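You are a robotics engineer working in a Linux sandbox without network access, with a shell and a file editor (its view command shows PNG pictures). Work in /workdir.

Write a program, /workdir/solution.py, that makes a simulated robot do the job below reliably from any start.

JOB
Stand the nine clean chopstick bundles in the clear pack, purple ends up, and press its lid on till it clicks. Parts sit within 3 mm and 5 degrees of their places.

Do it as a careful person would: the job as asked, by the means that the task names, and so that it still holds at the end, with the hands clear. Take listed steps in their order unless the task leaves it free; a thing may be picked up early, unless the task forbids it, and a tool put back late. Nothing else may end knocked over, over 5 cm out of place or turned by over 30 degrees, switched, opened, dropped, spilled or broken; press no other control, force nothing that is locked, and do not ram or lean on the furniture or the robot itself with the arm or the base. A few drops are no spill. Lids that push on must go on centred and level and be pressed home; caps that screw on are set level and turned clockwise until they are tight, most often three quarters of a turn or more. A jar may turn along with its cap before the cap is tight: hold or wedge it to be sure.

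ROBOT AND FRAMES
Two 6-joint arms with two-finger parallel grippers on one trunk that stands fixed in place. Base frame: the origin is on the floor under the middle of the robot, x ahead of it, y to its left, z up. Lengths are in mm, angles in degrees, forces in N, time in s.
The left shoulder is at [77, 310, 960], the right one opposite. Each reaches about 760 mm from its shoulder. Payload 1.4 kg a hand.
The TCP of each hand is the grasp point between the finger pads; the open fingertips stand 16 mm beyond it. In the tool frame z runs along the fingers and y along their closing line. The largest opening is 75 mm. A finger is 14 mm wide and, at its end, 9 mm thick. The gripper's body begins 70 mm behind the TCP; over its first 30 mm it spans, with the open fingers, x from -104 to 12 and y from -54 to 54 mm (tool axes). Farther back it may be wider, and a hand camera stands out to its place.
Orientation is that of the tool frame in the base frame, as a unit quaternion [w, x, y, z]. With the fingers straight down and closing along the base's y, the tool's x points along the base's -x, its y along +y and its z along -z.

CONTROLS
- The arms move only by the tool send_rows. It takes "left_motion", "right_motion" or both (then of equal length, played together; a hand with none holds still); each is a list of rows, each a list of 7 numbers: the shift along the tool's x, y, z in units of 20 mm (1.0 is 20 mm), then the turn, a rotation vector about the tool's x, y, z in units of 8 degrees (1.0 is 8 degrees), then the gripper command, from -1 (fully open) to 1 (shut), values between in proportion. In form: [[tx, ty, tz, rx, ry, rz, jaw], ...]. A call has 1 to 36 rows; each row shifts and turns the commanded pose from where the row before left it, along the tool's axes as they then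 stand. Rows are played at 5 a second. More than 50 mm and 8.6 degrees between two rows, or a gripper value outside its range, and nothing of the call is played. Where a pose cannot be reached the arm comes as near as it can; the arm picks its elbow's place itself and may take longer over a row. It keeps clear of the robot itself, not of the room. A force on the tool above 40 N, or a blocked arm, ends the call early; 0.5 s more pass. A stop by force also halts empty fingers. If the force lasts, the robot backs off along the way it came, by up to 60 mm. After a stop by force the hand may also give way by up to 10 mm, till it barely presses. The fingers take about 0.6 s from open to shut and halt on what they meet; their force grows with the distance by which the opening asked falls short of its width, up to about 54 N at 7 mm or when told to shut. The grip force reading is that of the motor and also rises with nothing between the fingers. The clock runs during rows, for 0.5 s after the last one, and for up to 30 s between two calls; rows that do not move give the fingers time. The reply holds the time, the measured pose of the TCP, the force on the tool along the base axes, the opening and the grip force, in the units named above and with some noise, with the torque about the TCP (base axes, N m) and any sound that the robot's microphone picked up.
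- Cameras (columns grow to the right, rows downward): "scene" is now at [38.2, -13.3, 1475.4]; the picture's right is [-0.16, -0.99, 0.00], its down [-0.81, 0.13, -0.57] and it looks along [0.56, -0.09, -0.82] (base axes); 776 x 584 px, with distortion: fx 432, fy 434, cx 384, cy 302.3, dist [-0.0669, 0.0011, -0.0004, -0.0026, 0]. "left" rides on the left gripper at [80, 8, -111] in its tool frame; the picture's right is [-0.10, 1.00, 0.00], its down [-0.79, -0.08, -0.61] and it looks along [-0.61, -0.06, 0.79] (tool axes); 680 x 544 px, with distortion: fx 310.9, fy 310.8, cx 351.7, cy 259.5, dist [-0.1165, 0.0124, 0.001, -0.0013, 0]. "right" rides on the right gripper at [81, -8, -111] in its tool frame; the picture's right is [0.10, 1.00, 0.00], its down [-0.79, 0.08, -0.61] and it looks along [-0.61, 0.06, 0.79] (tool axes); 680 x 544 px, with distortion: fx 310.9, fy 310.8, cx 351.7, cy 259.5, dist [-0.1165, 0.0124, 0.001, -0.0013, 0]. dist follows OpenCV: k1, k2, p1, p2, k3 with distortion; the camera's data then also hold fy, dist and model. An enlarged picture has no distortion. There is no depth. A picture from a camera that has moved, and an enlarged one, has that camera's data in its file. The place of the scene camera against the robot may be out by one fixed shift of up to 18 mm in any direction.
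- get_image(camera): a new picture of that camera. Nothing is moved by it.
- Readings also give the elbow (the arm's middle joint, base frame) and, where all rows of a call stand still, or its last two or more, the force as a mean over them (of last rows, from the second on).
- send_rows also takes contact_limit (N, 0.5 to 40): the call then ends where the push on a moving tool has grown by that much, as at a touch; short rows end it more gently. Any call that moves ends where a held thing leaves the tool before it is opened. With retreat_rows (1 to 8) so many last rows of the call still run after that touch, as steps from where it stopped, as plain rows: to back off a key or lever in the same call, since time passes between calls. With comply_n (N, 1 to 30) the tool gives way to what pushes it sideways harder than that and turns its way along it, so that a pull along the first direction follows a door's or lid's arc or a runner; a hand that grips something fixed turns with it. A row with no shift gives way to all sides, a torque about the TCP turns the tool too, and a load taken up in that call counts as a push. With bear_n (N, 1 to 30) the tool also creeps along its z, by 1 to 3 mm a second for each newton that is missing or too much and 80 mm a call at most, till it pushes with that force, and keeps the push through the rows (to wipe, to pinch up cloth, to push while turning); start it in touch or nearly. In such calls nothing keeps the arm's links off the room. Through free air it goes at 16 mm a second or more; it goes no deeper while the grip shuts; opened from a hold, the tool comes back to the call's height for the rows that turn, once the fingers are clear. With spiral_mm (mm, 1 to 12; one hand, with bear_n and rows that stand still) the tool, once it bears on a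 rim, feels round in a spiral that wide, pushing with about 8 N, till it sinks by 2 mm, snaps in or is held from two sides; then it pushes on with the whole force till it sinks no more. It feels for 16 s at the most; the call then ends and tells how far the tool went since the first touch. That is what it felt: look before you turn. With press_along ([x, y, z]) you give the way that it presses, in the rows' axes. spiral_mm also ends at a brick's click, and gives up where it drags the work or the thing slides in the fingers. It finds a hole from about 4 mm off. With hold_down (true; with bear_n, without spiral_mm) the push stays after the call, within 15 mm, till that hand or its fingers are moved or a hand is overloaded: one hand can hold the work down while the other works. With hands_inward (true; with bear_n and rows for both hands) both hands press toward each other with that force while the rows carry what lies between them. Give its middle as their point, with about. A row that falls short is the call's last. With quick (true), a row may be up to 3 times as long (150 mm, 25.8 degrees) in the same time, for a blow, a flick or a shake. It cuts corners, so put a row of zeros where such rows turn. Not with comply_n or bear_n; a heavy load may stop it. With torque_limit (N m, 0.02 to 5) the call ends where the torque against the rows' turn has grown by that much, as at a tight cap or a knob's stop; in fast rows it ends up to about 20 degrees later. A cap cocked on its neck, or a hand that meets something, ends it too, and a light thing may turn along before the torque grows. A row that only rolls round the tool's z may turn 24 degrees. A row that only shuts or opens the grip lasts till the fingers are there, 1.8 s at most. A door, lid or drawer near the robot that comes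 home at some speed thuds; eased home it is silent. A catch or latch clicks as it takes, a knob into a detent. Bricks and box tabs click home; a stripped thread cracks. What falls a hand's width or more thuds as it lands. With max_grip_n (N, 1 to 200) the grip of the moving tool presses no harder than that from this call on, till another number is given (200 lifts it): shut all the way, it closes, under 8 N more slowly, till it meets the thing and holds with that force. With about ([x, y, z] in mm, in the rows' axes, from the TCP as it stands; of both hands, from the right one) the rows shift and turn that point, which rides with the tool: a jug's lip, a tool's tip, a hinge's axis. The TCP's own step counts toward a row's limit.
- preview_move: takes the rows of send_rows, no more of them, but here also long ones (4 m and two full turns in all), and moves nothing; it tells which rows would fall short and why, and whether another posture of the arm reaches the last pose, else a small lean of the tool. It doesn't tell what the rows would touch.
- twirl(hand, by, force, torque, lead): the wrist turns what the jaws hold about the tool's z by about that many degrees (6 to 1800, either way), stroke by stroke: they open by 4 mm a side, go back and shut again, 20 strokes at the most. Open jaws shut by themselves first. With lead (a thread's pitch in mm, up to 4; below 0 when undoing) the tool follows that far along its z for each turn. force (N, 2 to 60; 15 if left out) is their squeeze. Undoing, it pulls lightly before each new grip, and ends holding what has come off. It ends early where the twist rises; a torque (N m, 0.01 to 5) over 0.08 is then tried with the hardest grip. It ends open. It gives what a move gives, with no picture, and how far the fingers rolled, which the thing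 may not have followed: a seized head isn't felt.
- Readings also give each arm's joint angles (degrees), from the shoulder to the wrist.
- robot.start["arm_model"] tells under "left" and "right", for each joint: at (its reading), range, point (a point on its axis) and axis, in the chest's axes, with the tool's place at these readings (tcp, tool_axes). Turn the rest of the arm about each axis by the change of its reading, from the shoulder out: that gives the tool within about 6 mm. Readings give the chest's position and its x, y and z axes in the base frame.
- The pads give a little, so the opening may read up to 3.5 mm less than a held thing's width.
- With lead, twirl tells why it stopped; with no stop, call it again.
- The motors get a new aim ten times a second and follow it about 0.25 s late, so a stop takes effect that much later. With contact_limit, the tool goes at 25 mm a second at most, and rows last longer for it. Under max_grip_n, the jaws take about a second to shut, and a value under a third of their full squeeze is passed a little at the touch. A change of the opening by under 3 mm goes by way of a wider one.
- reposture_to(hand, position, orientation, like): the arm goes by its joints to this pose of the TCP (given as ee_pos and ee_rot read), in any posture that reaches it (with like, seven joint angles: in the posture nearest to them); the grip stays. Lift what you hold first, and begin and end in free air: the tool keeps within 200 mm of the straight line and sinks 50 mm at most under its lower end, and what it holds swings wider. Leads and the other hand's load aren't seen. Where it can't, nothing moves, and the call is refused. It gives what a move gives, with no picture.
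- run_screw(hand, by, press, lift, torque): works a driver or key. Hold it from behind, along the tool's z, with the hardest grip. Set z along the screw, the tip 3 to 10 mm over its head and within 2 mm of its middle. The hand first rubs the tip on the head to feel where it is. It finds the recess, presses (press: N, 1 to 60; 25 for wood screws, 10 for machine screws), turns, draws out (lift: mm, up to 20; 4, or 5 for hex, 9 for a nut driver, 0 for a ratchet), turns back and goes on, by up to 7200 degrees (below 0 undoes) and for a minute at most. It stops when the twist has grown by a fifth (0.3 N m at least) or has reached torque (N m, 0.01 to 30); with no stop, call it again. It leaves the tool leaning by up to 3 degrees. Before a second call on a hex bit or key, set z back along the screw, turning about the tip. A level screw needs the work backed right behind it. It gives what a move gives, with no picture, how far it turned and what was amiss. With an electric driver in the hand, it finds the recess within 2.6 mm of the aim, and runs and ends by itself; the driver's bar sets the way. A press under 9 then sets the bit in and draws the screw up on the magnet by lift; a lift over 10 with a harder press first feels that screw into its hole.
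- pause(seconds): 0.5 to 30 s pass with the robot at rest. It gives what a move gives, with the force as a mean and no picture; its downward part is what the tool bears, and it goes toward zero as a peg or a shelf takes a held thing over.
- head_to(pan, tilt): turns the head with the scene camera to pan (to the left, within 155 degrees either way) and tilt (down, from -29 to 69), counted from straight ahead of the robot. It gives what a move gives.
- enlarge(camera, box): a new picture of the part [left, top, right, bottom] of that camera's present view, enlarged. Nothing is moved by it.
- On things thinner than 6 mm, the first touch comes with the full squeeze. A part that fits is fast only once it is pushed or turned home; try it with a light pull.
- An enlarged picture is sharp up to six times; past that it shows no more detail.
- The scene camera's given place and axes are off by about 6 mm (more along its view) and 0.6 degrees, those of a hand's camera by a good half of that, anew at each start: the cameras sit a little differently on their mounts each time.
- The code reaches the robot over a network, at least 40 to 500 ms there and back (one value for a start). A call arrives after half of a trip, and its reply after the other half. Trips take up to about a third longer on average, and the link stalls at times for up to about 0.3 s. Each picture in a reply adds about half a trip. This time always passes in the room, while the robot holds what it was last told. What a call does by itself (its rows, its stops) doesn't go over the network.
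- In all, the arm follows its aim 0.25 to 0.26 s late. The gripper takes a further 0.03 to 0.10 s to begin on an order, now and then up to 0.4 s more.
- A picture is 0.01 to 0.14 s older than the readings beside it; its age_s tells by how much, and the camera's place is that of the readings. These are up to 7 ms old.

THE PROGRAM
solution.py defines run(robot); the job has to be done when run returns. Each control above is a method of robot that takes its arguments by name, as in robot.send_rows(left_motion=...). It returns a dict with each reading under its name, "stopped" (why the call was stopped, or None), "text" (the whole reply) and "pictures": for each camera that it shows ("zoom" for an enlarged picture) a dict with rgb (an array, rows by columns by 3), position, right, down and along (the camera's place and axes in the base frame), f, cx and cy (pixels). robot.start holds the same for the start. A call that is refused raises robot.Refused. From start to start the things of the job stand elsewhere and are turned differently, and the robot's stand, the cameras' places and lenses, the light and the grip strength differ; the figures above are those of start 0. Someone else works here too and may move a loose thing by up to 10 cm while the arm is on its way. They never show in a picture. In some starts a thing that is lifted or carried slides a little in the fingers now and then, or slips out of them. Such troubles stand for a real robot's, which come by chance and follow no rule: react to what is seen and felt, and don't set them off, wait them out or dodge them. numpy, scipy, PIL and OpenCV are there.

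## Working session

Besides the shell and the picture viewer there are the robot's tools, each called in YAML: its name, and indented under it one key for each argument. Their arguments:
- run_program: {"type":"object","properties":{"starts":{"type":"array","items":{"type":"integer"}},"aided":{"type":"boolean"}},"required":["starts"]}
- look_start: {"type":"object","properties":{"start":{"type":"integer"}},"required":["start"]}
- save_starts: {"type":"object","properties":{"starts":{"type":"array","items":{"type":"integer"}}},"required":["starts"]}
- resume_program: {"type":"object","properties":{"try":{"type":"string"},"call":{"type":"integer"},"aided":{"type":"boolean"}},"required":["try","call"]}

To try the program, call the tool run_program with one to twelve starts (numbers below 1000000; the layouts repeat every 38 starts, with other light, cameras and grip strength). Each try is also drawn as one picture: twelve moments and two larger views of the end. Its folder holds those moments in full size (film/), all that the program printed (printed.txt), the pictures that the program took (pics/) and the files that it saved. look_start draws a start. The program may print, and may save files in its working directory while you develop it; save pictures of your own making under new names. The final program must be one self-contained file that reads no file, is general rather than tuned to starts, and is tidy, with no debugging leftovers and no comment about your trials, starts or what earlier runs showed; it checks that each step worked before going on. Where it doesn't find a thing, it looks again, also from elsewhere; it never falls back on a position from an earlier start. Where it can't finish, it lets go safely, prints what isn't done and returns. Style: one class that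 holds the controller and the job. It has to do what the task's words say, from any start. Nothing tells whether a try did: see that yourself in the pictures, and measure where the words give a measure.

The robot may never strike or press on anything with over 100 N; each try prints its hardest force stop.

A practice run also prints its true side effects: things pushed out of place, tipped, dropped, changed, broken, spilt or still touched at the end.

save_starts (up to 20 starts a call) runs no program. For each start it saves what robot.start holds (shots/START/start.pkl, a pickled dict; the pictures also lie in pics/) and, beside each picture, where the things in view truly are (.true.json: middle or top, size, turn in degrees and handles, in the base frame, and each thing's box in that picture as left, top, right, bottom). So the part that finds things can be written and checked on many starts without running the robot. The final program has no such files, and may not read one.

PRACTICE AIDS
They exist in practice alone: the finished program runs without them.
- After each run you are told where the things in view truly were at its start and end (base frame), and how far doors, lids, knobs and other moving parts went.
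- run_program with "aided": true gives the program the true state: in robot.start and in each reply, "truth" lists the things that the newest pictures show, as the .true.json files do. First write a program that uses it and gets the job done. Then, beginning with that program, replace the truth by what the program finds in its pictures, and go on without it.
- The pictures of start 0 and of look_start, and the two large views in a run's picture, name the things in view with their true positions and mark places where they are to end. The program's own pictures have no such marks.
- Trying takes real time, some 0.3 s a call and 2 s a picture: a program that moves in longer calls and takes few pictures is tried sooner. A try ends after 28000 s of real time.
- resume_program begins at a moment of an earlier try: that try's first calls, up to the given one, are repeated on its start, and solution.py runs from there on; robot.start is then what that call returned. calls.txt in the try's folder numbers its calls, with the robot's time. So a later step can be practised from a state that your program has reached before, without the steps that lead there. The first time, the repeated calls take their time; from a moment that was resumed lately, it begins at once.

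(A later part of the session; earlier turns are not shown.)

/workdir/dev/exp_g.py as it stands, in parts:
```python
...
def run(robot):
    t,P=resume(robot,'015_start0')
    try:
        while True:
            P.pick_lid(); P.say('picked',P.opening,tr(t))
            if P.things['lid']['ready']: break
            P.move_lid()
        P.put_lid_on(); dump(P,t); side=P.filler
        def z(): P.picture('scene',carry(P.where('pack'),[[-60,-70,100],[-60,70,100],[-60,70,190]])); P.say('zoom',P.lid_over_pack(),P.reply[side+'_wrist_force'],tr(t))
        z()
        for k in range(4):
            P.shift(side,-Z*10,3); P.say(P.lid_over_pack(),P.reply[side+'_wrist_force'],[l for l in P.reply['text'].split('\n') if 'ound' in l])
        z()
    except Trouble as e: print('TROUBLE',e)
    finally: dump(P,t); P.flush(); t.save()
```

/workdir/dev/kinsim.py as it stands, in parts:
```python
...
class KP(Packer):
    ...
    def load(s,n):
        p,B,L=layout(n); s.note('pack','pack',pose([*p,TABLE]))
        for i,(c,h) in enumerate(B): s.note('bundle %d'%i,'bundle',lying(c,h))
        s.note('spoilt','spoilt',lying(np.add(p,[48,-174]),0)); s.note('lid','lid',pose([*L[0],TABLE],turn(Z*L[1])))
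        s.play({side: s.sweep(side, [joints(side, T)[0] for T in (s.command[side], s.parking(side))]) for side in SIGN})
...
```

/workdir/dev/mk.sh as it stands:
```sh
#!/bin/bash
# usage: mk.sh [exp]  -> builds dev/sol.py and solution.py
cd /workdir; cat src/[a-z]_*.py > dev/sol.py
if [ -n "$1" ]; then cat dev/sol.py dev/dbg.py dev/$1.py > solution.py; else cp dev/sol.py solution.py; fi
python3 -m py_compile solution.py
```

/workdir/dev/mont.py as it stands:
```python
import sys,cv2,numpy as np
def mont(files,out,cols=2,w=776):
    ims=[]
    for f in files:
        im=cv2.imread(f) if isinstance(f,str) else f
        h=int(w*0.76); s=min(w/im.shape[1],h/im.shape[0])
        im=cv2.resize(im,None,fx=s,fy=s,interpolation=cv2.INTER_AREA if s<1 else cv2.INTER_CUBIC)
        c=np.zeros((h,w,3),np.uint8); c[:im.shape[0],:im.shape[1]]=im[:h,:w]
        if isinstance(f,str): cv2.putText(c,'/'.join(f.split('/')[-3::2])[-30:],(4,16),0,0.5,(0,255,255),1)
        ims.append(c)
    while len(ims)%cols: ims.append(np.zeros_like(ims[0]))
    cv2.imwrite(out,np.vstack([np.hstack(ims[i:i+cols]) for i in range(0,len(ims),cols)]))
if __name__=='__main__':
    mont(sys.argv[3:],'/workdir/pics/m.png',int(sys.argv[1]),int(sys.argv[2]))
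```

```bash
cd /workdir; cat src/f_pick.py src/g_fill.py src/h_lid.py src/i_work.py; cat dev/exp_f.py
```

```text
    # ------------------------------------------------------------------ picking up and handing over

    def resting(self):
        return [name for name, thing in self.things.items() if not thing['hand'] and thing['kind'] in OUTLINES]

    def vantages(self, side, target, headings, dips, distances):
        """Reachable, free tool poses from which the hand's camera sees the target ahead of its fingers."""
        room = self.room(side)
        for distance, heading, dip in itertools.product(distances, headings, dips):
            eye = target - pointing(heading, dip)[:, 2] * distance
            T = pose(eye, pointing(heading, dip + 14)) @ pose(-self.lens[side][:3, 3])
            if joints(side, T)[1] > 6 and room(T) > 35:
                yield T

    def calibrate(self, side):
        """Learns how far off an arm reads, from its camera's views of the things on the table."""
        target = carry(self.where('pack'), [30, 150 * SIGN[side], 30])
        for headings, dips in (((-15, -30), (65, 55, 45)), ((-70, -55), (50, 40))):
            for T in itertools.islice(self.vantages(side, target, np.multiply(headings, SIGN[side]), dips, (340, 300)), 1):
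                self.travel(side, T)
                self.measure([self.picture(side)], self.resting(), (8, 5, 3, 2), rough=True)
        self.park(side)

    def seize(self, side, width, away):
        """Shuts the fingers on something this wide, or else opens them again and backs off."""
        before = self.jaw[side]
        self.grip(side, 0)
        if abs(self.opening[side] - width) > 4.5:
            self.grip(side, 37.5 * (1 - before))
            self.shift(side, away)
            raise Trouble('the %s hand missed' % side)

    def attach(self, name, side, grip):
        """Records that a hand has shut on a thing at about this grip; the pads have centred it."""
        slip = gap(pose(), inv(self.hand(side)) @ self.where(name) @ grip) * [1, 0, 1, 0, 1, 0]
        self.things[name].update(hand=side, pose=nudge(slip) @ inv(grip))
        self.restart(name, [2, 0.5, 2, 0.4, 2, 0.4])

    def bundle_grip(self, name):
        """The hand, and its pose in the bundle's frame, that takes a lying bundle most easily."""
        T, choices = self.where(name), []
        for side, way, along, tilt, lean in itertools.product(
                SIGN, (1, -1), range(-100, 101, 20), (0, 10, 20, 28, 36), (0, 7, -7, 14, -14)):
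            grip = pose([8, 0, along], turn(Z * lean) @ np.c_[way * Z, way * Y, -X] @ turn(Y * -tilt))
            margin = min(joints(side, pose(Z * up) @ T @ grip)[1] for up in (0, 60))
            if margin > 4:
                passes = 2 if side == self.filler else 1 if along < 45 else 3
                choices.append((8 * passes + abs(along) / 10 + tilt / 5 + abs(lean) + 200 / margin, side, grip))
        rooms = {side: self.room(side, [name, OTHER[side]] + self.named('bundle') + self.named('spoilt'), 38)
                 for side in SIGN}
        for wanted in (16, 8, 3):
            for cost, side, grip in sorted(choices, key=lambda choice: choice[0]):
                if all(rooms[side](pose(Z * up) @ T @ grip) > wanted for up in (0, 30, 60)):
                    return side, grip
        raise Trouble('no hand reaches a bundle')

    def pick(self, name):
        side, grip = self.bundle_grip(name)
        self.jaw[side] = 0.0
        self.travel(side, pose(Z * 60) @ self.where(name) @ grip)
        self.doubt(name, [2, 2, 0, 0, 0, 1])
        shares = self.measure([self.picture(side)], self.resting())[name]
        if min(shares.values(), default=0) < 0.35:
            raise Trouble('a bundle is not where it was')
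        goal = self.where(name) @ grip
        self.straight(side, pose(Z * 30) @ goal, 10)
        self.settle(side, pose(Z * 26) @ goal)
        self.straight(side, goal, 8)
        self.settle(side, goal, 3, 1)
        self.seize(side, 25, Z * 60)
        self.attach(name, side, grip)
        self.straight(side, pose(Z * 60) @ goal)

    def next_grips(self, name):
        """The grips with which the other hand can take a bundle; by the purple end, if that hand is to stand it."""
        giver, tool = self.things[name]['hand'], inv(self.held(name))
        choices = [[pose(Z * 104, np.c_[-Z, np.cross(way, -Z), way] @ turn(Y * self.tilt)) for way in (Y, -Y)
                    if giver != self.filler]]
        for along in (0, -30, 25, -60, -90):
            choices.append([pose(Z * along, np.c_[end, np.cross(way, end), way])
                            for end in (Z, -Z) for way in (X, -X, Y, -Y)])
        for grips in choices:
            grips = [grip for grip in grips if abs(grip[2, 3] - tool[2, 3]) > 55
                     and clearance(cloud(hand_solids(grip, 60)), hand_solids(tool, 26)) > 14]
            if grips:
                return grips
        raise Trouble('the other hand finds no grip')

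    def meeting(self, giver, held, grips):
        """A pose high over the table, and one of the grips, at which one hand can take a thing from the other."""
        pack = self.where('pack')[:3, 3]

        def ease(step, grip):
            T = nudge(step)
            tools = {giver: T @ inv(held), OTHER[giver]: T @ grip}
            margins = [joints(side, tool @ pose(Z * back))[1] for side, tool in tools.items() for back in (0, -55)]
            points = np.vstack([carry(T, [Z * 120, Z * -120])]
                               + [carry(tool, [[-100, 0, -85], [85, 0, -111], [-44, 0, -170]]) for tool in tools.values()])
            apart = carry(tools['left'], [-44, 0, -166])[1] - carry(tools['right'], [-44, 0, -166])[1]
            return (min(*margins, 25, (points[:, 2].min() - 1030) / 2, (step[0] - pack[0] + 110) / 3, (apart - 170) / 3)
                    - abs(step[1]) / 50)

        places = self.random.uniform([360, -60, 1080], [500, 60, 1220], (4000, 3))
        turns = Rotation.random(4000, random_state=self.random).as_rotvec(degrees=True)
        results = []
        for step, grip in sorted(zip(np.c_[places, turns], itertools.cycle(grips)), key=lambda seed: ease(*seed))[-6:]:
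            best = ease(step, grip)
            for change in self.random.normal(size=(200, 6)) * [8, 8, 8, 4, 4, 4]:
                value = ease(step + change, grip)
                if value > best:
                    best, step = value, step + change
            results.append((best, step, grip))
        best, step, grip = max(results, key=lambda result: result[0])
        self.debug.append(('meet', round(best), step.round()))
        return nudge(step), grip

    def find_in_hand(self, name, views):
        """Measures how a held thing sits in the fingers."""
        self.doubt(name, [3, 0, 3, 0, 2.5, 0])
        return self.measure(views, [name], (6, 4, 3, 2), rough=True)[name]

    def hand_over(self, name):
        """Passes a bundle to the other hand."""
        giver = self.things[name]['hand']
        taker = OTHER[giver]
        T, grip = self.meeting(giver, self.held(name), self.next_grips(name))
        self.travel(giver, T @ inv(self.held(name)))
        zoom = self.picture('scene', carry(self.where(name), grid((-30, 30), (-30, 30), (60, 140))))
        self.jaw[taker] = -0.6
        self.travel(taker, self.where(name) @ grip @ pose(Z * -55))
        self.find_in_hand(name, [self.picture(taker), zoom])
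        goal = self.where(name) @ grip
        self.straight(taker, goal, 12)
        self.settle(taker, goal, 3)
        self.seize(taker, 25, goal[:3, 2] * -55)
        self.grip(giver, 55)
        self.attach(name, taker, grip)
        self.things[name]['ready'] = grip[2, 3] > 100
        self.straight(giver, self.hand(giver) @ pose(Z * -55))
        self.park(giver)
    # ------------------------------------------------------------------ filling the pack

    def choose_filler(self):
        """Chooses the hand that best reaches over the pack from its side, and how far its fingers dip."""
        def margin(choice):
            side, tilt = choice
            places = itertools.product((-PITCH, PITCH), (-PITCH * SIGN[side], 95 * SIGN[side]), (265, 390))
            return min(joints(side, self.where('pack') @ pose(place, pointing(-90 * SIGN[side], tilt)))[1]
                       for place in places) + tilt

        self.filler, self.tilt = max(itertools.product(SIGN, (2, 5, 8)), key=margin)

    def upright(self, name, place, swing=0):
        """The tool's pose when its bundle stands with its foot at a place in the pack's frame."""
        side = SIGN[self.filler]
        facing = turn(Z * (180 * (self.held(name)[2, 1] * side > 0) + swing * side))
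        return self.where('pack') @ pose(place + Z * HALF_LENGTH, facing) @ inv(self.held(name))

    def foot(self, name):
        """Where a bundle's white end is, in the pack's frame."""
        return carry(inv(self.where('pack')) @ self.where(name), Z * -HALF_LENGTH)

    def steer(self, name, place, sink):
        """Moves a held bundle's foot toward a place over the pack, and down."""
        self.shift(self.filler, self.where('pack')[:3, :3] @ [*0.8 * (place - self.foot(name)[:2]), -sink], 3)

    def stands(self, cell):
        """Whether the near side of a cell shows a purple end at the height of a standing bundle."""
        pack = self.where('pack') @ pose([*cell, PACK_FLOOR + HALF_LENGTH])
        view = self.picture('scene', carry(pack, [[-30, -30, 20], [30, 30, 140]]))
        band, body = (np.nanmean(sample(view['purple'], project(view, self.eye(view), carry(pack, grid(-12, (-8, 8), span)))))
                      for span in ((88, 110), (56, 70)))
        self.debug.append(('stands', band, body))
        return band > 0.2 and band > 2 * body

    def stand(self, name, cell):
        """Stands the bundle that the filling hand holds in a cell."""
        side = self.filler
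        free = np.array([-1, SIGN[side]])
        beside = np.array([cell[0] - 6, 92 * SIGN[side], PACK_RIM + 26])
        self.travel(side, self.upright(name, beside, 8))
        for offset in [(0, 0), (0, 0), (0, 3), (3, 0), (0, -3), (-3, 0), (3, 4), (-3, -4), (-3, 4), (3, -4)]:
            zoom = self.picture('scene', carry(self.where(name), [Z * -150, Z * 140]))
            shares = self.find_in_hand(name, [self.picture(side), zoom])
            if max(shares.get('body', 0), shares.get('cuff', 0)) < 0.4:
                raise Trouble('the bundle is not seen in the hand')
            place = cell + free * offset
            self.straight(side, self.upright(name, [*cell + 5 * free, PACK_RIM + 26]), 12)
            for _ in range(12):
                height = self.foot(name)[2]
                if height < DIVIDER_TOP + 8:
                    break
                self.steer(name, place - 2.5 * np.sign(cell) * (height > PACK_RIM - 2), 5)
            self.debug.append(('foot', self.foot(name) - [*cell, 0]))
            self.steer(name, place, 26)
            self.debug.append(('foot', self.foot(name) - [*cell, 0]))
            if self.foot(name)[2] < DIVIDER_TOP - 7:
                break
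            self.shift(side, Z * (PACK_RIM + 55 - self.foot(name)[2]))
            self.straight(side, self.upright(name, beside, 8), 12)
        else:
            raise Trouble('the bundle does not go into its cell')
        self.straight(side, self.upright(name, [*cell, 62]), 8)
        self.steer(name, cell, self.foot(name)[2] - 46)
        self.debug.append(('deep', self.foot(name) - [*cell, 0]))
        self.grip(side, 45)
        del self.things[name]
        name = 'cell %d' % len(self.named('standing'))
        self.note(name, 'standing', self.where('pack') @ pose([*cell, PACK_FLOOR + HALF_LENGTH]))
        self.straight(side, pose(Z * 40) @ self.hand(side) @ pose(Z * -30))
        self.park(side)
        if not self.stands(cell):
            del self.things[name]
            raise Trouble('the bundle does not stand in its cell')

    def fill(self):
        """Takes the next step with the next bundle: rows from the back, each from its far side."""
        row, column = divmod(len(self.named('standing')), 3)
        held = [name for side in SIGN for name in self.held_by(side)]
        if not held:
            if not self.named('bundle'):
                raise Trouble('no clean bundle is found')
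            middle = carry(self.where('pack'), Y * 25 * SIGN[self.filler])
            self.pick(min(self.named('bundle'), key=lambda name: abs(self.where(name)[1, 3] - middle[1])))
        elif self.held_by(self.filler) and self.things[held[0]].get('ready'):
            self.stand(held[0], PITCH * np.array([1 - row, (column - 1) * SIGN[self.filler]]))
        else:
            self.hand_over(held[0])

    # ------------------------------------------------------------------ closing the pack

    def over_pack(self, height, aside=0):
        """The lid's pose at a height over the pack, its tab across the rows and its x away from the filling hand."""
        side = SIGN[self.filler]
        return self.where('pack') @ pose([0, aside * side, height], turn(Z * (aside / 7 - 90) * side))

    def closing_dips(self):
        """How far the fingers that hold the tab may dip, if they are to put the lid on."""
        return [dip for dip in (2, 8, 15, 25, 35) if all(
            joints(self.filler, self.over_pack(*place) @ tab_grip(0, dip))[1] > 6
            for place in ((LID_SEAT - 15, 0), (280, 0), (280, 125)))]

    def lid_grips(self, T):
        """The ways to take the lid at a pose, best first, as (cost, hand, twist, grip, opening, fit for closing)."""
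        choices, dips = [], self.closing_dips()
        for side, heading, dip, twist in itertools.product(
                SIGN, (0, 90, 180, 270), (2, 8, 15, 25, 35, 50, 65, 80), (0, 10, -10, 20, -20, 30, -30)):
            by_ends, grip = heading % 180 > 0, tab_grip(heading, dip)
            margin = min(joints(side, T @ pose(Z * up, turn(Z * twist)) @ grip)[1] for up in (0, 50))
            if margin > 4 and not (by_ends and abs(twist) > 10):
                closes = side == self.filler and not by_ends and dip in dips
                cost = 60 * (not closes) + 20 * by_ends + abs(twist) + 150 / margin + abs(dip - 12) / 5
                choices.append((cost, side, twist, grip, 75 if by_ends else 36 + abs(twist), closes))
        return sorted(choices, key=lambda choice: choice[0])

    def lid_grip(self, T):
        """The best of those ways that has room."""
        choices = self.lid_grips(T)
        rooms = {(side, opening): self.room(side, ['lid', OTHER[side]], opening)
                 for side, opening in {(choice[1], choice[4]) for choice in choices}}
        for wanted in (18, 8):
            for cost, side, twist, grip, opening, closes in choices:
                tool = T @ pose(axes=turn(Z * twist)) @ grip
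                if all(rooms[side, opening](pose(Z * up) @ tool) > wanted for up in (0, 50)):
                    return side, twist, grip, opening, closes
        raise Trouble('no hand reaches the lid')

    def look_at_lid(self):
        """Measures the lid from the sides with the hands' cameras, and searches for it if it is not there."""
        for side, heading in itertools.product((self.filler, OTHER[self.filler]), (-60, -35)):
            target = carry(self.where('lid'), Z * 90) if 'lid' in self.things else carry(self.where('pack'), [170, 0, 90])
            for T in itertools.islice(self.vantages(side, target, np.add(heading, (0, 10, -10)) * SIGN[side], (30, 40, 50), (330, 380, 280)), 1):
                self.travel(side, T)
                view = self.picture(side)
                if 'lid' in self.things:
                    self.doubt('lid', [3, 3, 0, 0, 0, 2])
                    shares = self.measure([view], ['lid'], rough=True)['lid']
                    if shares.get('tab', 0) > 0.55 and max(shares.get('near rim', 0), shares.get('far rim', 0)) > 0.4:
                        return
                    del self.things['lid']
                if self.find_lid(view, [view]):
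                    return
            if heading == -35:
                self.park(side)
        raise Trouble('the lid is not found')

    def pick_lid(self):
        self.look_at_lid()
        side, twist, grip, opening, closes = self.lid_grip(self.where('lid'))
        self.park(OTHER[side])
        twisted = pose(axes=turn(Z * twist)) @ grip
        self.jaw[side] = 1 - opening / 37.5
        self.travel(side, pose(Z * 50) @ self.where('lid') @ twisted)
        self.doubt('lid', [1.5, 1.5, 0, 0, 0, 1])
        if self.measure([self.picture(side)], ['lid'])['lid'].get('tab', 1) < 0.35:
            raise Trouble('the lid is not where it was')
        goal = self.where('lid') @ twisted
        self.straight(side, pose(Z * 32) @ goal, 6)
        self.straight(side, pose(Z * 12) @ goal, 4)
        self.straight(side, goal, 3)
        self.settle(side, goal, 3, 1)
        self.seize(side, 2 * TAB[0] if opening == 75 else 2 * TAB[1], Z * 50)
        self.attach('lid', side, grip)
        self.things['lid']['ready'] = closes
        self.shift(side, Z * 45)

    def set_down(self, name, poses, worth=lambda T: 0, fit=lambda T: True):
        """Puts a held thing on the table at the best of these poses that is free and within reach."""
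        side, here = self.things[name]['hand'], self.where(name)
        grip, room = inv(self.held(name)), self.room(side, [OTHER[side]])
        choices = []
        for T in poses:
            margin = min(joints(side, pose(Z * up) @ T @ grip)[1] for up in (0, 50))
            if margin > 5:
                choices.append((min(margin, 20) + worth(T) - norm((T - here)[:2, 3]) / 25, T))
        for value, T in sorted(choices, key=lambda choice: -choice[0]):
            if all(room(pose(Z * up) @ T @ grip) > 10 + up / 4 for up in (2, 50)) and fit(T):
                stops = self.route(side, pose(Z * 45) @ T @ grip, 100)
                if stops is not None:
                    break
        else:
            raise Trouble('there is no room to put it down')
        self.travel(side, pose(Z * 45) @ T @ grip, stops)
        self.straight(side, pose(Z * 12) @ T @ grip, 8)
        self.straight(side, pose(Z * -3) @ T @ grip, 4)
        self.grip(side, min(self.opening[side] + 25, 75))
        self.note(name, self.things[name]['kind'], T, (4, 4, 0.3, 0.2, 0.2, 3))
        self.shift(side, Z * 60)

    def table_places(self):
        return [carry(self.where('pack'), [x, y, 0]) for x in range(0, 220, 35) for y in range(-270, 271, 30)]

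    def move_lid(self):
        """Stands the lid where the filling hand can take it for closing."""
        dips, side = self.closing_dips(), self.filler
        room = self.room(side, ['lid', *SIGN], 60)

        def tools(T):
            for heading, dip, twist in itertools.product((0, 180), dips[:2], (0, 15, -15, 28, -28)):
                tool = T @ tab_grip(heading + twist, dip)
                if tool[1, 2] * SIGN[side] < 0:
                    yield min(20, joints(side, tool)[1] - 6) - abs(twist) / 5, tool

        def fit(T):
            return any(ease > -5 and joints(side, tool)[1] > 6 and room(tool) > 18 for ease, tool in tools(T))

        poses = [pose(place, turn(Z * heading)) for place in self.table_places() for heading in range(0, 360, 15)
                 if 35 < -heading * SIGN[side] % 180 < 125]
        self.set_down('lid', poses, lambda T: 2 * max((ease for ease, tool in tools(T)), default=-99), fit)
        self.park(OTHER[side])

    def lid_over_pack(self):
        """Where the middle of the lid's rim is, in the pack's frame."""
        return (inv(self.where('pack')) @ self.where('lid'))[:3, 3]

    def put_lid_on(self):
        side = self.filler

        def tool(height, aside=0):
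            flip = turn(Z * 180 * (self.held('lid')[2, 0] < 0))
            return self.over_pack(height, aside) @ pose(axes=flip) @ inv(self.held('lid'))

        self.travel(side, tool(280, 125))
        zoom = self.picture('scene', carry(self.where('lid'), grid((-60, 60), (-60, 60), (-10, 175))[::97]))
        self.find_in_hand('lid', [self.picture(side), zoom])
        self.straight(side, tool(285), 12)
        self.settle(side, tool(278), 1, 1)
        for _ in range(40):
            rim = self.lid_over_pack()
            self.debug.append(('rim', rim, np.array(self.reply[side + '_wrist_force'])))
            if rim[2] < PACK_RIM + 8:
                break
            sink = 20 if PACK_RIM + 45 < rim[2] < 240 else 5
            self.shift(side, self.where('pack')[:3, :3] @ [*-0.8 * rim[:2], -sink], 3)

    # ------------------------------------------------------------------ the whole job

    def prepare(self):
        """Clears the scene camera's view, finds the things and learns how far off the arms read."""
        self.play({side: self.sweep(side, [joints(side, T)[0] for T in (self.command[side], self.parking(side))])
                   for side in SIGN})
        self.take(self.robot.head_to(pan=-5, tilt=58))
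        self.find_pack()
        self.survey()
        self.choose_filler()
        for side in SIGN:
            self.calibrate(side)

    def recover(self):
        """Forgets what has left the fingers, takes the free hands away and looks afresh."""
        for side in SIGN:
            for name in self.held_by(side):
                if self.things[name]['kind'] == 'bundle' and abs(self.opening[side] - 25) > 6:
                    del self.things[name]
        for side in SIGN:
            if not self.held_by(side):
                if self.room(side)(self.hand(side)) < 15:
                    self.grip(side, max(self.opening[side], 40))
                    self.straight(side, pose(Z * 25) @ self.hand(side) @ pose(Z * -40))
                self.park(side)
        if not any(map(self.held_by, SIGN)):
            self.survey()
def run(robot):
    t=Tap(robot); P=Dbg(t); fails=0
    try:
        P.prepare()
        while len(P.named('standing'))<9 and fails<5:
            try: P.fill()
            except Trouble as e:
                fails+=1; print(t.n,e); P.say('TROUBLE',e); P.recover()
            if P.debug: P.say(*[' '.join(str(np.round(x,2) if not isinstance(x,str) else x) for x in d) for d in P.debug]); P.debug.clear()
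        print(len(P.named('standing')))
        P.robot=None; d={k:v for k,v in P.__dict__.items() if k!='whole'}; P.robot=t; pickle.dump(d,open('state.pkl','wb'))
    except Trouble as e: print('TROUBLE',e)
    finally: P.flush(); t.save()
```

```bash
cd /workdir; dev/mk.sh exp_g; tail -n 25 solution.py | head -5; ls runs/015_start0 | head -20
```

```text
                cv2.circle(im,tuple(np.int32((p*k+(k-1)/2)*16).tolist()),36,(0,0,255) if s['is_line'] else (0,170,0),-1,cv2.LINE_AA,4)
        if file: cv2.imwrite(file,im)
        return im
def resume(robot,run):
    t=Tap(robot); P=Dbg.__new__(Dbg); P.__dict__.update(pickle.load(open('/workdir/runs/%s/state.pkl'%run,'rb'))); P.robot=t; P.take(robot.start)
calls.txt
film
film.png
log.pkl
notes.txt
o_004.jpg
o_006.jpg
o_007.jpg
o_008.jpg
o_009.jpg
o_011.jpg
o_013.jpg
o_016.jpg
o_018.jpg
o_021.jpg
o_031.jpg
o_033.jpg
o_043.jpg
o_045.jpg
o_053.jpg
```

resume_program:
  try: "015_start0"
  call: 456
  aided: true

```text
start 0: the program ran to its end; ended at 903 s after 2 calls; force stops 0; side effects: bundle on the floor; picture: runs/016_start0/film.png
truly, at the start (base frame, mm): chopstick bundle middle [479.0, 67.0, 752.0], turned -88.0 degrees; chopstick bundle middle [498.0, 123.0, 752.0], turned -91.0 degrees; chopstick bundle middle [476.0, 175.0, 752.0], turned -93.0 degrees; chopstick bundle middle [483.0, 236.0, 752.0], turned -91.0 degrees; chopstick bundle middle [465.0, 284.0, 752.0], turned -91.0 degrees; chopstick bundle middle [514.0, -170.0, 752.0], turned -86.0 degrees; chopstick bundle middle [497.0, -280.0, 752.0], turned -89.0 degrees; chopstick bundle middle [460.0, -338.0, 752.0], turned -91.0 degrees; chopstick bundle middle [549.0, -400.0, 752.0], turned -94.0 degrees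; clear lid middle [590.0, -42.0, 822.0], turned -27.0 degrees; yellow chopstick rest middle [370.0, -505.0, 748.0], turned 5.0 degrees; scrap tray middle [385.0, 545.0, 752.0], turned -90.0 degrees; blue chopstick rest middle [370.0, -575.0, 748.0], turned -6.0 degrees; thumb nut middle [510.0, 425.0, 747.0], turned -90.0 degrees; thumb nut middle [510.0, 475.0, 747.0], turned -90.0 degrees; element cover middle [470.0, 600.0, 747.0], turned -90.0 degrees
truly, at the end (base frame, mm): chopstick bundle middle [466.0, -81.0, 872.0], turned -90.0 degrees; chopstick bundle middle [468.0, -20.0, 872.0], turned -90.0 degrees; chopstick bundle middle [477.0, 177.0, 752.0], turned -96.0 degrees; chopstick bundle middle [483.0, 236.0, 752.0], turned -91.0 degrees; chopstick bundle middle [465.0, 285.0, 752.0], turned -91.0 degrees; chopstick bundle middle [592.0, -124.0, 752.0], turned -89.0 degrees; chopstick bundle middle [471.0, 227.0, 777.0], turned 177.0 degrees; chopstick bundle middle [572.0, -158.0, 774.0], turned -89.0 degrees; chopstick bundle middle [115.0, 133.0, 12.0], turned 71.0 degrees; clear lid middle [590.0, -36.0, 822.0], turned -24.0 degrees; clear pack middle [435.0, -50.0, 818.0], turned -90.0 degrees; yellow chopstick rest middle [370.0, -505.0, 748.0], turned 5.0 degrees; blue chopstick rest middle [370.0, -575.0, 748.0], turned -6.0 degrees; leaflet middle [858.0, -19.0, 873.0], turned -94.0 degrees; spoilt bundle middle [483.0, -224.0, 752.0], turned -89.0 degrees; green chopstick middle [550.0, -489.0, 758.0], turned 0.0 degrees
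truly, parts that move: case lid turns from 0 (shut) to 120 (open) degrees: 120 at the start, 120 to 120 on the way, 120 at the end
TROUBLE the left arm fell short
```

```bash
cd /workdir; tail -n 2 runs/015_start4/calls.txt; sed -i "s/resume(robot,'015_start0')/resume(robot,'015_start4')/" dev/exp_g.py; dev/mk.sh exp_g; grep -c . runs/015_start4/notes.txt; grep TROUBLE runs/015_start4/notes.txt runs/015_start0/notes.txt
```

```text
400 862.4 s send_rows
401 862.6 s enlarge
60
runs/015_start0/notes.txt:79 TROUBLE a move was stopped: stopped in row 12 (right hand): the held thing left the tool; the commanded pose is now the measured one
runs/015_start0/notes.txt:411 TROUBLE a bundle is not where it was
```

View /workdir/runs/016_start0/film.png

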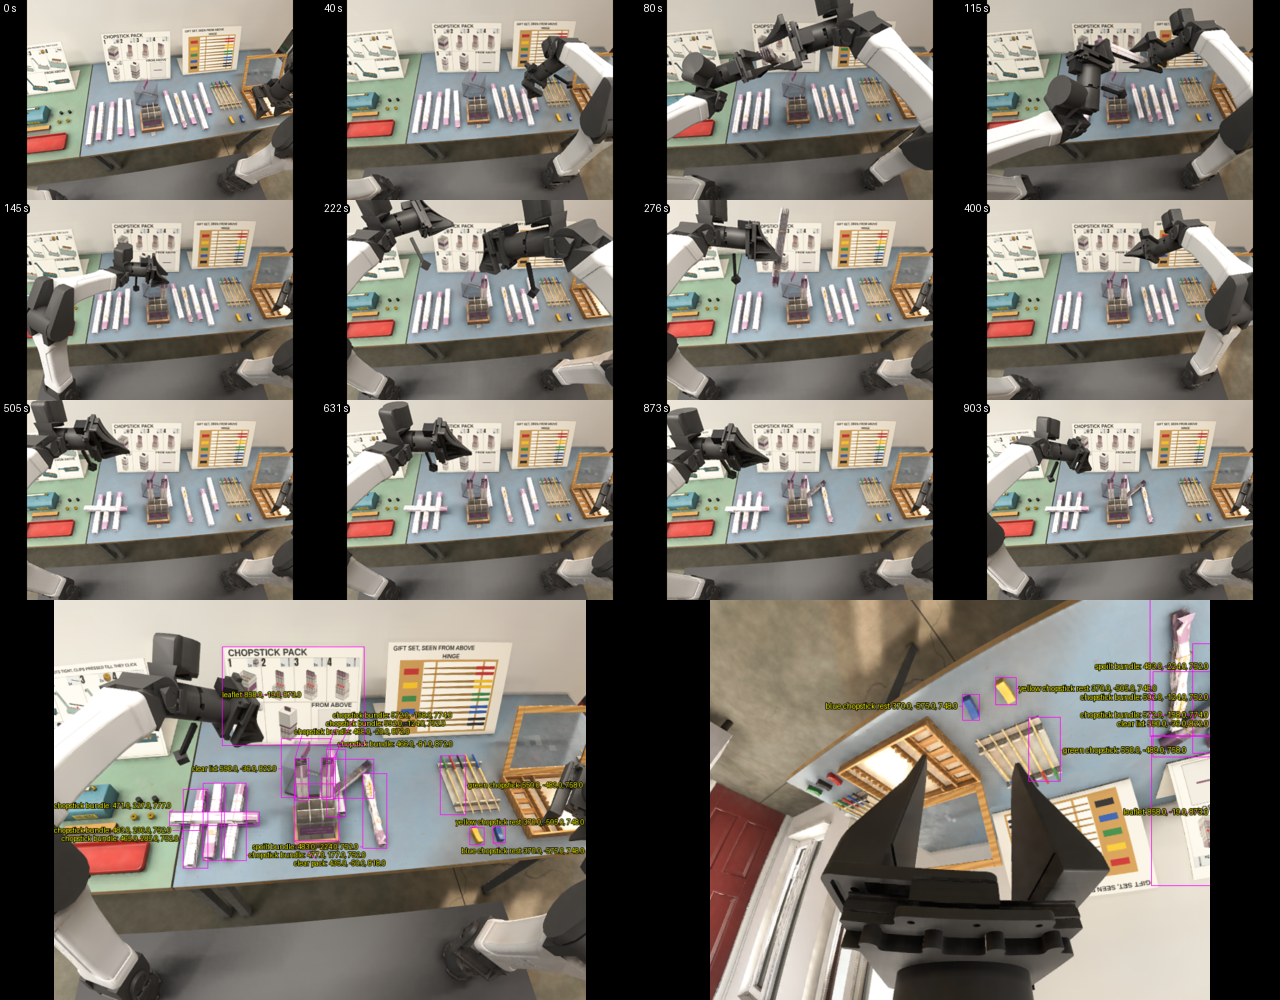

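resume_program:
  try: "015_start4"
  call: 401
  aided: true

```text
start 4: the program ran to its end; ended at 918 s after 38 calls; force stops 0; side effects: shop lid is still touched; picture: runs/017_start4/film.png
truly, at the start (base frame, mm): chopstick bundle middle [491.0, 170.0, 752.0], turned -87.0 degrees; chopstick bundle middle [548.0, 223.0, 752.0], turned -88.0 degrees; chopstick bundle middle [485.0, 283.0, 752.0], turned -90.0 degrees; chopstick bundle middle [504.0, 340.0, 752.0], turned -89.0 degrees; chopstick bundle middle [453.0, 398.0, 752.0], turned -89.0 degrees; chopstick bundle middle [505.0, -73.0, 752.0], turned -87.0 degrees; chopstick bundle middle [490.0, -178.0, 752.0], turned -89.0 degrees; chopstick bundle middle [576.0, -232.0, 752.0], turned -89.0 degrees; chopstick bundle middle [502.0, -319.0, 752.0], turned -74.0 degrees; clear lid middle [666.0, 59.0, 822.0], turned 16.0 degrees; yellow chopstick rest middle [370.0, -405.0, 748.0], turned 5.0 degrees; blue chopstick rest middle [370.0, -475.0, 748.0], turned -6.0 degrees; scrap tray middle [385.0, 645.0, 752.0], turned -90.0 degrees; thumb nut middle [510.0, 525.0, 747.0], turned -90.0 degrees; red chopstick middle [550.0, -417.0, 758.0], turned 0.0 degrees; black chopstick middle [550.0, -445.0, 758.0], turned 0.0 degrees
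truly, at the end (base frame, mm): chopstick bundle middle [468.0, 51.0, 872.0], turned -90.0 degrees; chopstick bundle middle [467.0, 20.0, 872.0], turned -90.0 degrees; chopstick bundle middle [435.0, 50.0, 872.0], turned -90.0 degrees; chopstick bundle middle [404.0, 83.0, 872.0], turned -90.0 degrees; chopstick bundle middle [405.0, 20.0, 872.0], turned -90.0 degrees; chopstick bundle middle [467.0, 83.0, 872.0], turned 90.0 degrees; chopstick bundle middle [437.0, 81.0, 872.0], turned -90.0 degrees; chopstick bundle middle [437.0, 21.0, 872.0], turned -90.0 degrees; chopstick bundle middle [406.0, 50.0, 872.0], turned -90.0 degrees; clear lid middle [436.0, 51.0, 950.0], turned 91.0 degrees; clear pack middle [435.0, 51.0, 818.0], turned -90.0 degrees; spoilt bundle middle [483.0, -124.0, 752.0], turned -89.0 degrees; scrap tray middle [385.0, 645.0, 752.0], turned -90.0 degrees; thumb nut middle [510.0, 525.0, 747.0], turned -90.0 degrees; thumb nut middle [510.0, 575.0, 747.0], turned -90.0 degrees; element cover middle [470.0, 700.0, 747.0], turned -90.0 degrees
```

```bash
cd /workdir; cat runs/017_start4/notes.txt | cut -c1-900; ls runs/017_start4 runs/017_start4/pics | head -50
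```

```text
3 measure ['right'] lid fa9 ne9 ta6 moved [-0.3  2.1  0.   0.  -0.   0.5]
5 measure ['right'] lid ta6 moved [-0.3  0.5  0.   0.   0.   0.3]
10 picked {'left': 54.7, 'right': 2.6} [('lid', [662.0, 59.0, 836.0], 37.0, 3), ('pack', [436.0, 51.0, 818.0], -90.0, 0)]
13 measure ['right', 'scene'] lid ne9 ta4 moved [ 4.5 -0.9  1.1 -0.3 -0.5 -0. ]
32 rim [ -0.6  -1.6 277.5] [-1.7 -0.5 -1.8] rim [  0.   -0.1 277.8] [-0.3 -0.6 -0.4] rim [  0.3   0.3 270.8] [ 0.1 -0.2  0.6] rim [  0.3   0.6 264.7] [-0.8 -0.3  0.1] rim [  0.7   0.2 258.6] [0.6 0.2 0.4] rim [  0.1   0.1 251.8] [0.7 0.  0. ] rim [ -0.   -0.5 245.3] [2.1 0.7 0.2] rim [  0.1   0.3 240.1] [1.3 0.6 0.2] rim [  0.4   0.2 235.2] [ 1.3  0.1 -0.6] rim [  0.6   0.5 215.3] [ 0.8 -0.2  0.4] rim [ -0.9  -1.2 197.1] [1.4 0.8 0.3] rim [ -0.7   0.2 183.3] [-0.2 -0.6  0. ] rim [  0.8   0.6 180.5] [0.5 1.3 0. ] rim [ -0.6  -0.5 173.9] [-0.3 -0.4  0.8] rim [  1.2   0.4 171.2] [ 0.7 -0.2 -0.1] rim [ -0.4  -0.5 165.2] [0.2 0.5 0.8] rim [  0.3  -0.5 161.3] [ 0.6  0.1 -0.4] rim [  0.6  -0.  155.2] [1.  0.3 1.2]
33 zoom [  0.6  -0.  155.2] [1.0, 0.3, 1.2] [('lid', [435.0, 51.0, 976.0], 90.0, 1), ('pack', [436.0, 51.0, 818.0], -90.0, 0)]
34 [ -0.    0.5 144.7] [0.5, 0.2, 0.0] []
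35 [  0.2  -0.  133.4] [-0.1, 0.1, 0.4] []
36 [  1.2   0.3 127.7] [0.5, -1.1, 1.8] []
37 [  1.3   1.8 126.9] [-1.3, -2.0, 3.5] []
38 zoom [  1.3   1.8 126.9] [-1.3, -2.0, 3.5] [('lid', [436.0, 51.0, 950.0], 91.0, 0), ('pack', [435.0, 51.0, 818.0], -90.0, 0)]
runs/017_start4:
calls.txt
film
film.png
log.pkl
notes.txt
o_003.jpg
o_005.jpg
o_012.jpg
o_013.jpg
pics
printed.txt
solution.py

runs/017_start4/pics:
451_zoom.json
451_zoom.png
452_scene.json
452_scene.png
454_right.json
454_right.png
456_right.json
456_right.png
463_zoom.json
463_zoom.png
464_right.json
464_right.png
485_zoom.json
485_zoom.png
490_zoom.json
490_zoom.png
```

View /workdir/runs/017_start4/film.png

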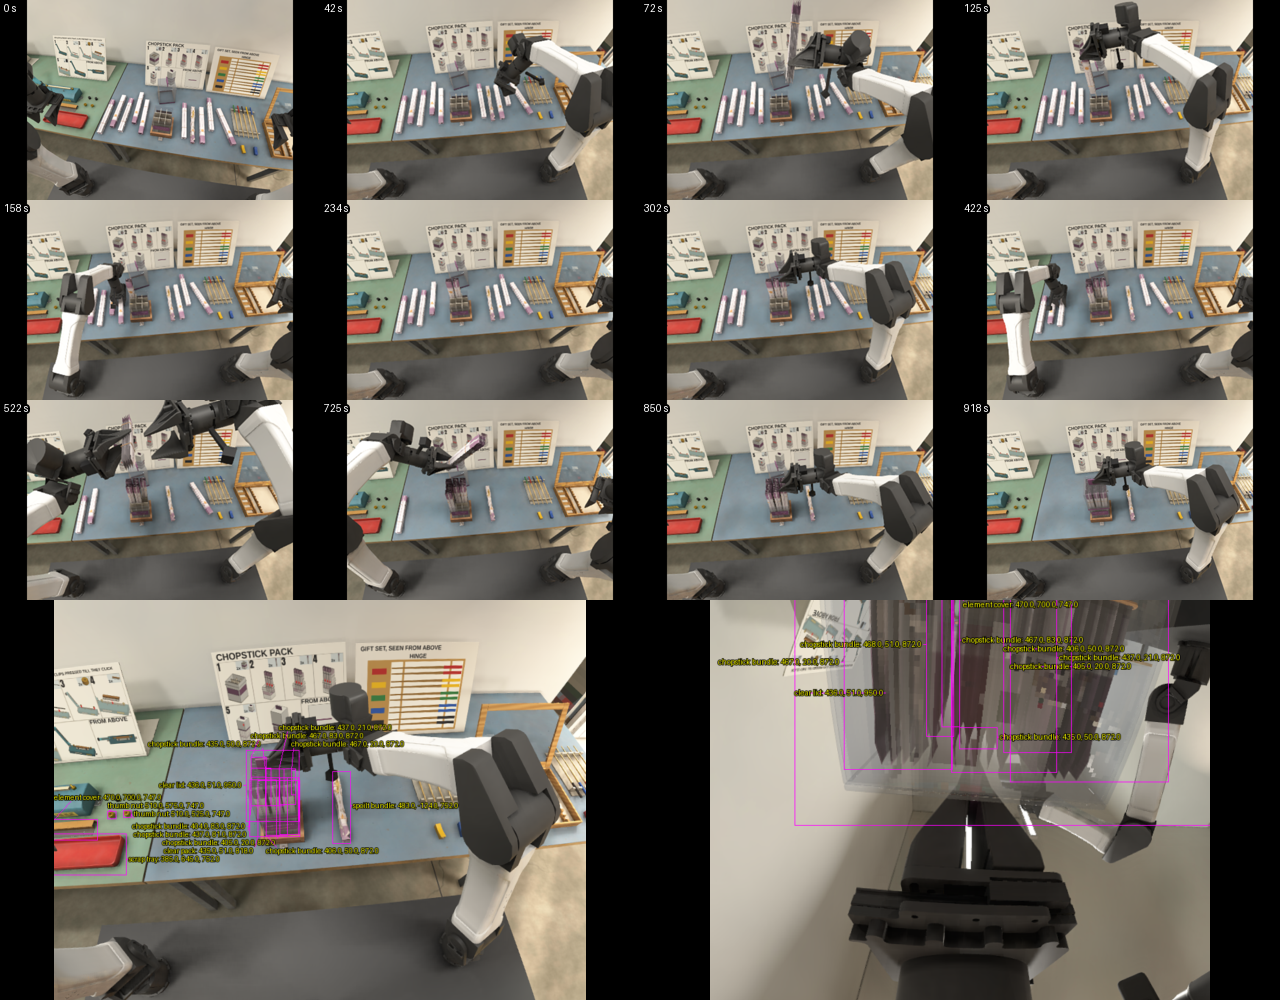

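```bash
cd /workdir; python3 - <<'E'
import pickle
s,log=pickle.load(open('runs/017_start4/log.pkl','rb'))
for n,(name,k,r) in list(enumerate(log,1))[33:37]:
    print(n,name,r['text'][:700].replace('\n',' | '))
    print([k for k in r.keys()])
E
python3 dev/mont.py 2 700 runs/017_start4/pics/485_zoom.png runs/017_start4/pics/490_zoom.png runs/017_start4/o_012.jpg runs/017_start4/o_013.jpg
```

```text
34 send_rows time: 913.2 | left_ee_pos: [254.9, 472.6, 1027.7] | left_ee_rot: [0.162, -0.282, 0.944, 0.051] | left_wrist_force: [0.3, 0.8, -0.8] | left_wrist_torque: [0.03, -0.03, 0.01] | left_gripper_width: 54.7 | left_gripper_force: 0.1 | left_joint angles: [-41.8, -10.1, 0.0, 102.7, 68.0, 87.5, -8.0] | left_elbow: [40.4, 282.7, 1221.4] | right_ee_pos: [421.7, 48.6, 1050.8] | right_ee_rot: [-0.477, 0.533, -0.515, -0.472] | right_wrist_force: [0.5, 0.2, 0.0] | right_wrist_torque: [-0.02, -0.03, -0.03] | right_gripper_width: 2.6 | right_gripper_force: 53.5 | right_joint angles: [27.4, 17.2, 0.0, 106.1, -20.6, 27.3, -12.7] | right_elbow: [146.8, -257.1, 1210.0] | right joints allow a turn about the tool's z of: [130.0, -100.0] | chest posit
['stopped', 'text', 'time', 'left_ee_pos', 'left_ee_rot', 'left_wrist_force', 'left_wrist_torque', 'left_gripper_width', 'left_gripper_force', 'left_joint angles', 'left_elbow', 'right_ee_pos', 'right_ee_rot', 'right_wrist_force', 'right_wrist_torque', 'right_gripper_width', 'right_gripper_force', 'right_joint angles', 'right_elbow', "right joints allow a turn about the tool's z of", 'chest position', 'chest axes', 'head pan, tilt', 'truth', 'pictures']
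35 send_rows time: 914.7 | left_ee_pos: [255.0, 472.5, 1027.7] | left_ee_rot: [0.162, -0.282, 0.944, 0.051] | left_wrist_force: [-0.5, 0.6, 0.3] | left_wrist_torque: [-0.02, 0.01, 0.02] | left_gripper_width: 54.7 | left_gripper_force: 0.1 | left_joint angles: [-41.8, -10.1, 0.0, 102.7, 68.0, 87.5, -8.0] | left_elbow: [40.4, 282.7, 1221.4] | right_ee_pos: [421.8, 48.5, 1039.5] | right_ee_rot: [-0.477, 0.533, -0.516, -0.471] | right_wrist_force: [-0.1, 0.1, 0.4] | right_wrist_torque: [-0.02, 0.03, 0.0] | right_gripper_width: 2.6 | right_gripper_force: 54.2 | right_joint angles: [27.3, 18.1, 0.0, 107.7, -23.1, 27.4, -12.7] | right_elbow: [150.4, -254.9, 1213.5] | right joints allow a turn about the tool's z of: [130.0, -100.0] | chest positio
['stopped', 'text', 'time', 'left_ee_pos', 'left_ee_rot', 'left_wrist_force', 'left_wrist_torque', 'left_gripper_width', 'left_gripper_force', 'left_joint angles', 'left_elbow', 'right_ee_pos', 'right_ee_rot', 'right_wrist_force', 'right_wrist_torque', 'right_gripper_width', 'right_gripper_force', 'right_joint angles', 'right_elbow', "right joints allow a turn about the tool's z of", 'chest position', 'chest axes', 'head pan, tilt', 'truth', 'pictures']
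36 send_rows time: 916.3 | left_ee_pos: [254.9, 472.6, 1027.7] | left_ee_rot: [0.162, -0.282, 0.944, 0.051] | left_wrist_force: [1.1, 0.0, 0.0] | left_wrist_torque: [0.0, 0.0, 0.0] | left_gripper_width: 54.7 | left_gripper_force: 0.1 | left_joint angles: [-41.8, -10.1, 0.0, 102.7, 68.0, 87.5, -8.0] | left_elbow: [40.4, 282.7, 1221.4] | right_ee_pos: [421.4, 48.0, 1033.7] | right_ee_rot: [-0.48, 0.535, -0.512, -0.471] | right_wrist_force: [0.5, -1.1, 1.8] | right_wrist_torque: [-0.06, 0.06, -0.02] | right_gripper_width: 2.6 | right_gripper_force: 53.7 | right_joint angles: [27.3, 18.5, 0.0, 108.9, -25.3, 27.1, -12.7] | right_elbow: [151.5, -251.7, 1209.1] | right joints allow a turn about the tool's z of: [130.0, -100.0] | chest position: [
['stopped', 'text', 'time', 'left_ee_pos', 'left_ee_rot', 'left_wrist_force', 'left_wrist_torque', 'left_gripper_width', 'left_gripper_force', 'left_joint angles', 'left_elbow', 'right_ee_pos', 'right_ee_rot', 'right_wrist_force', 'right_wrist_torque', 'right_gripper_width', 'right_gripper_force', 'right_joint angles', 'right_elbow', "right joints allow a turn about the tool's z of", 'chest position', 'chest axes', 'head pan, tilt', 'truth', 'pictures']
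37 send_rows time: 917.8 | left_ee_pos: [254.9, 472.6, 1027.7] | left_ee_rot: [0.162, -0.282, 0.944, 0.051] | left_wrist_force: [-0.6, 0.4, -0.6] | left_wrist_torque: [0.01, -0.03, -0.02] | left_gripper_width: 54.7 | left_gripper_force: 0.1 | left_joint angles: [-41.8, -10.1, 0.0, 102.7, 68.0, 87.5, -8.0] | left_elbow: [40.4, 282.7, 1221.4] | right_ee_pos: [420.4, 47.6, 1032.8] | right_ee_rot: [-0.483, 0.535, -0.506, -0.473] | right_wrist_force: [-1.3, -2.0, 3.5] | right_wrist_torque: [-0.42, 0.18, 0.0] | right_gripper_width: 2.6 | right_gripper_force: 54.3 | right_joint angles: [27.2, 18.6, 0.0, 109.7, -27.3, 26.7, -12.1] | right_elbow: [154.0, -252.3, 1211.2] | right joints allow a turn about the tool's z of: [130.0, -100.0] | chest posi
['stopped', 'text', 'time', 'left_ee_pos', 'left_ee_rot', 'left_wrist_force', 'left_wrist_torque', 'left_gripper_width', 'left_gripper_force', 'left_joint angles', 'left_elbow', 'right_ee_pos', 'right_ee_rot', 'right_wrist_force', 'right_wrist_torque', 'right_gripper_width', 'right_gripper_force', 'right_joint angles', 'right_elbow', "right joints allow a turn about the tool's z of", 'chest position', 'chest axes', 'head pan, tilt', 'truth', 'pictures']
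```

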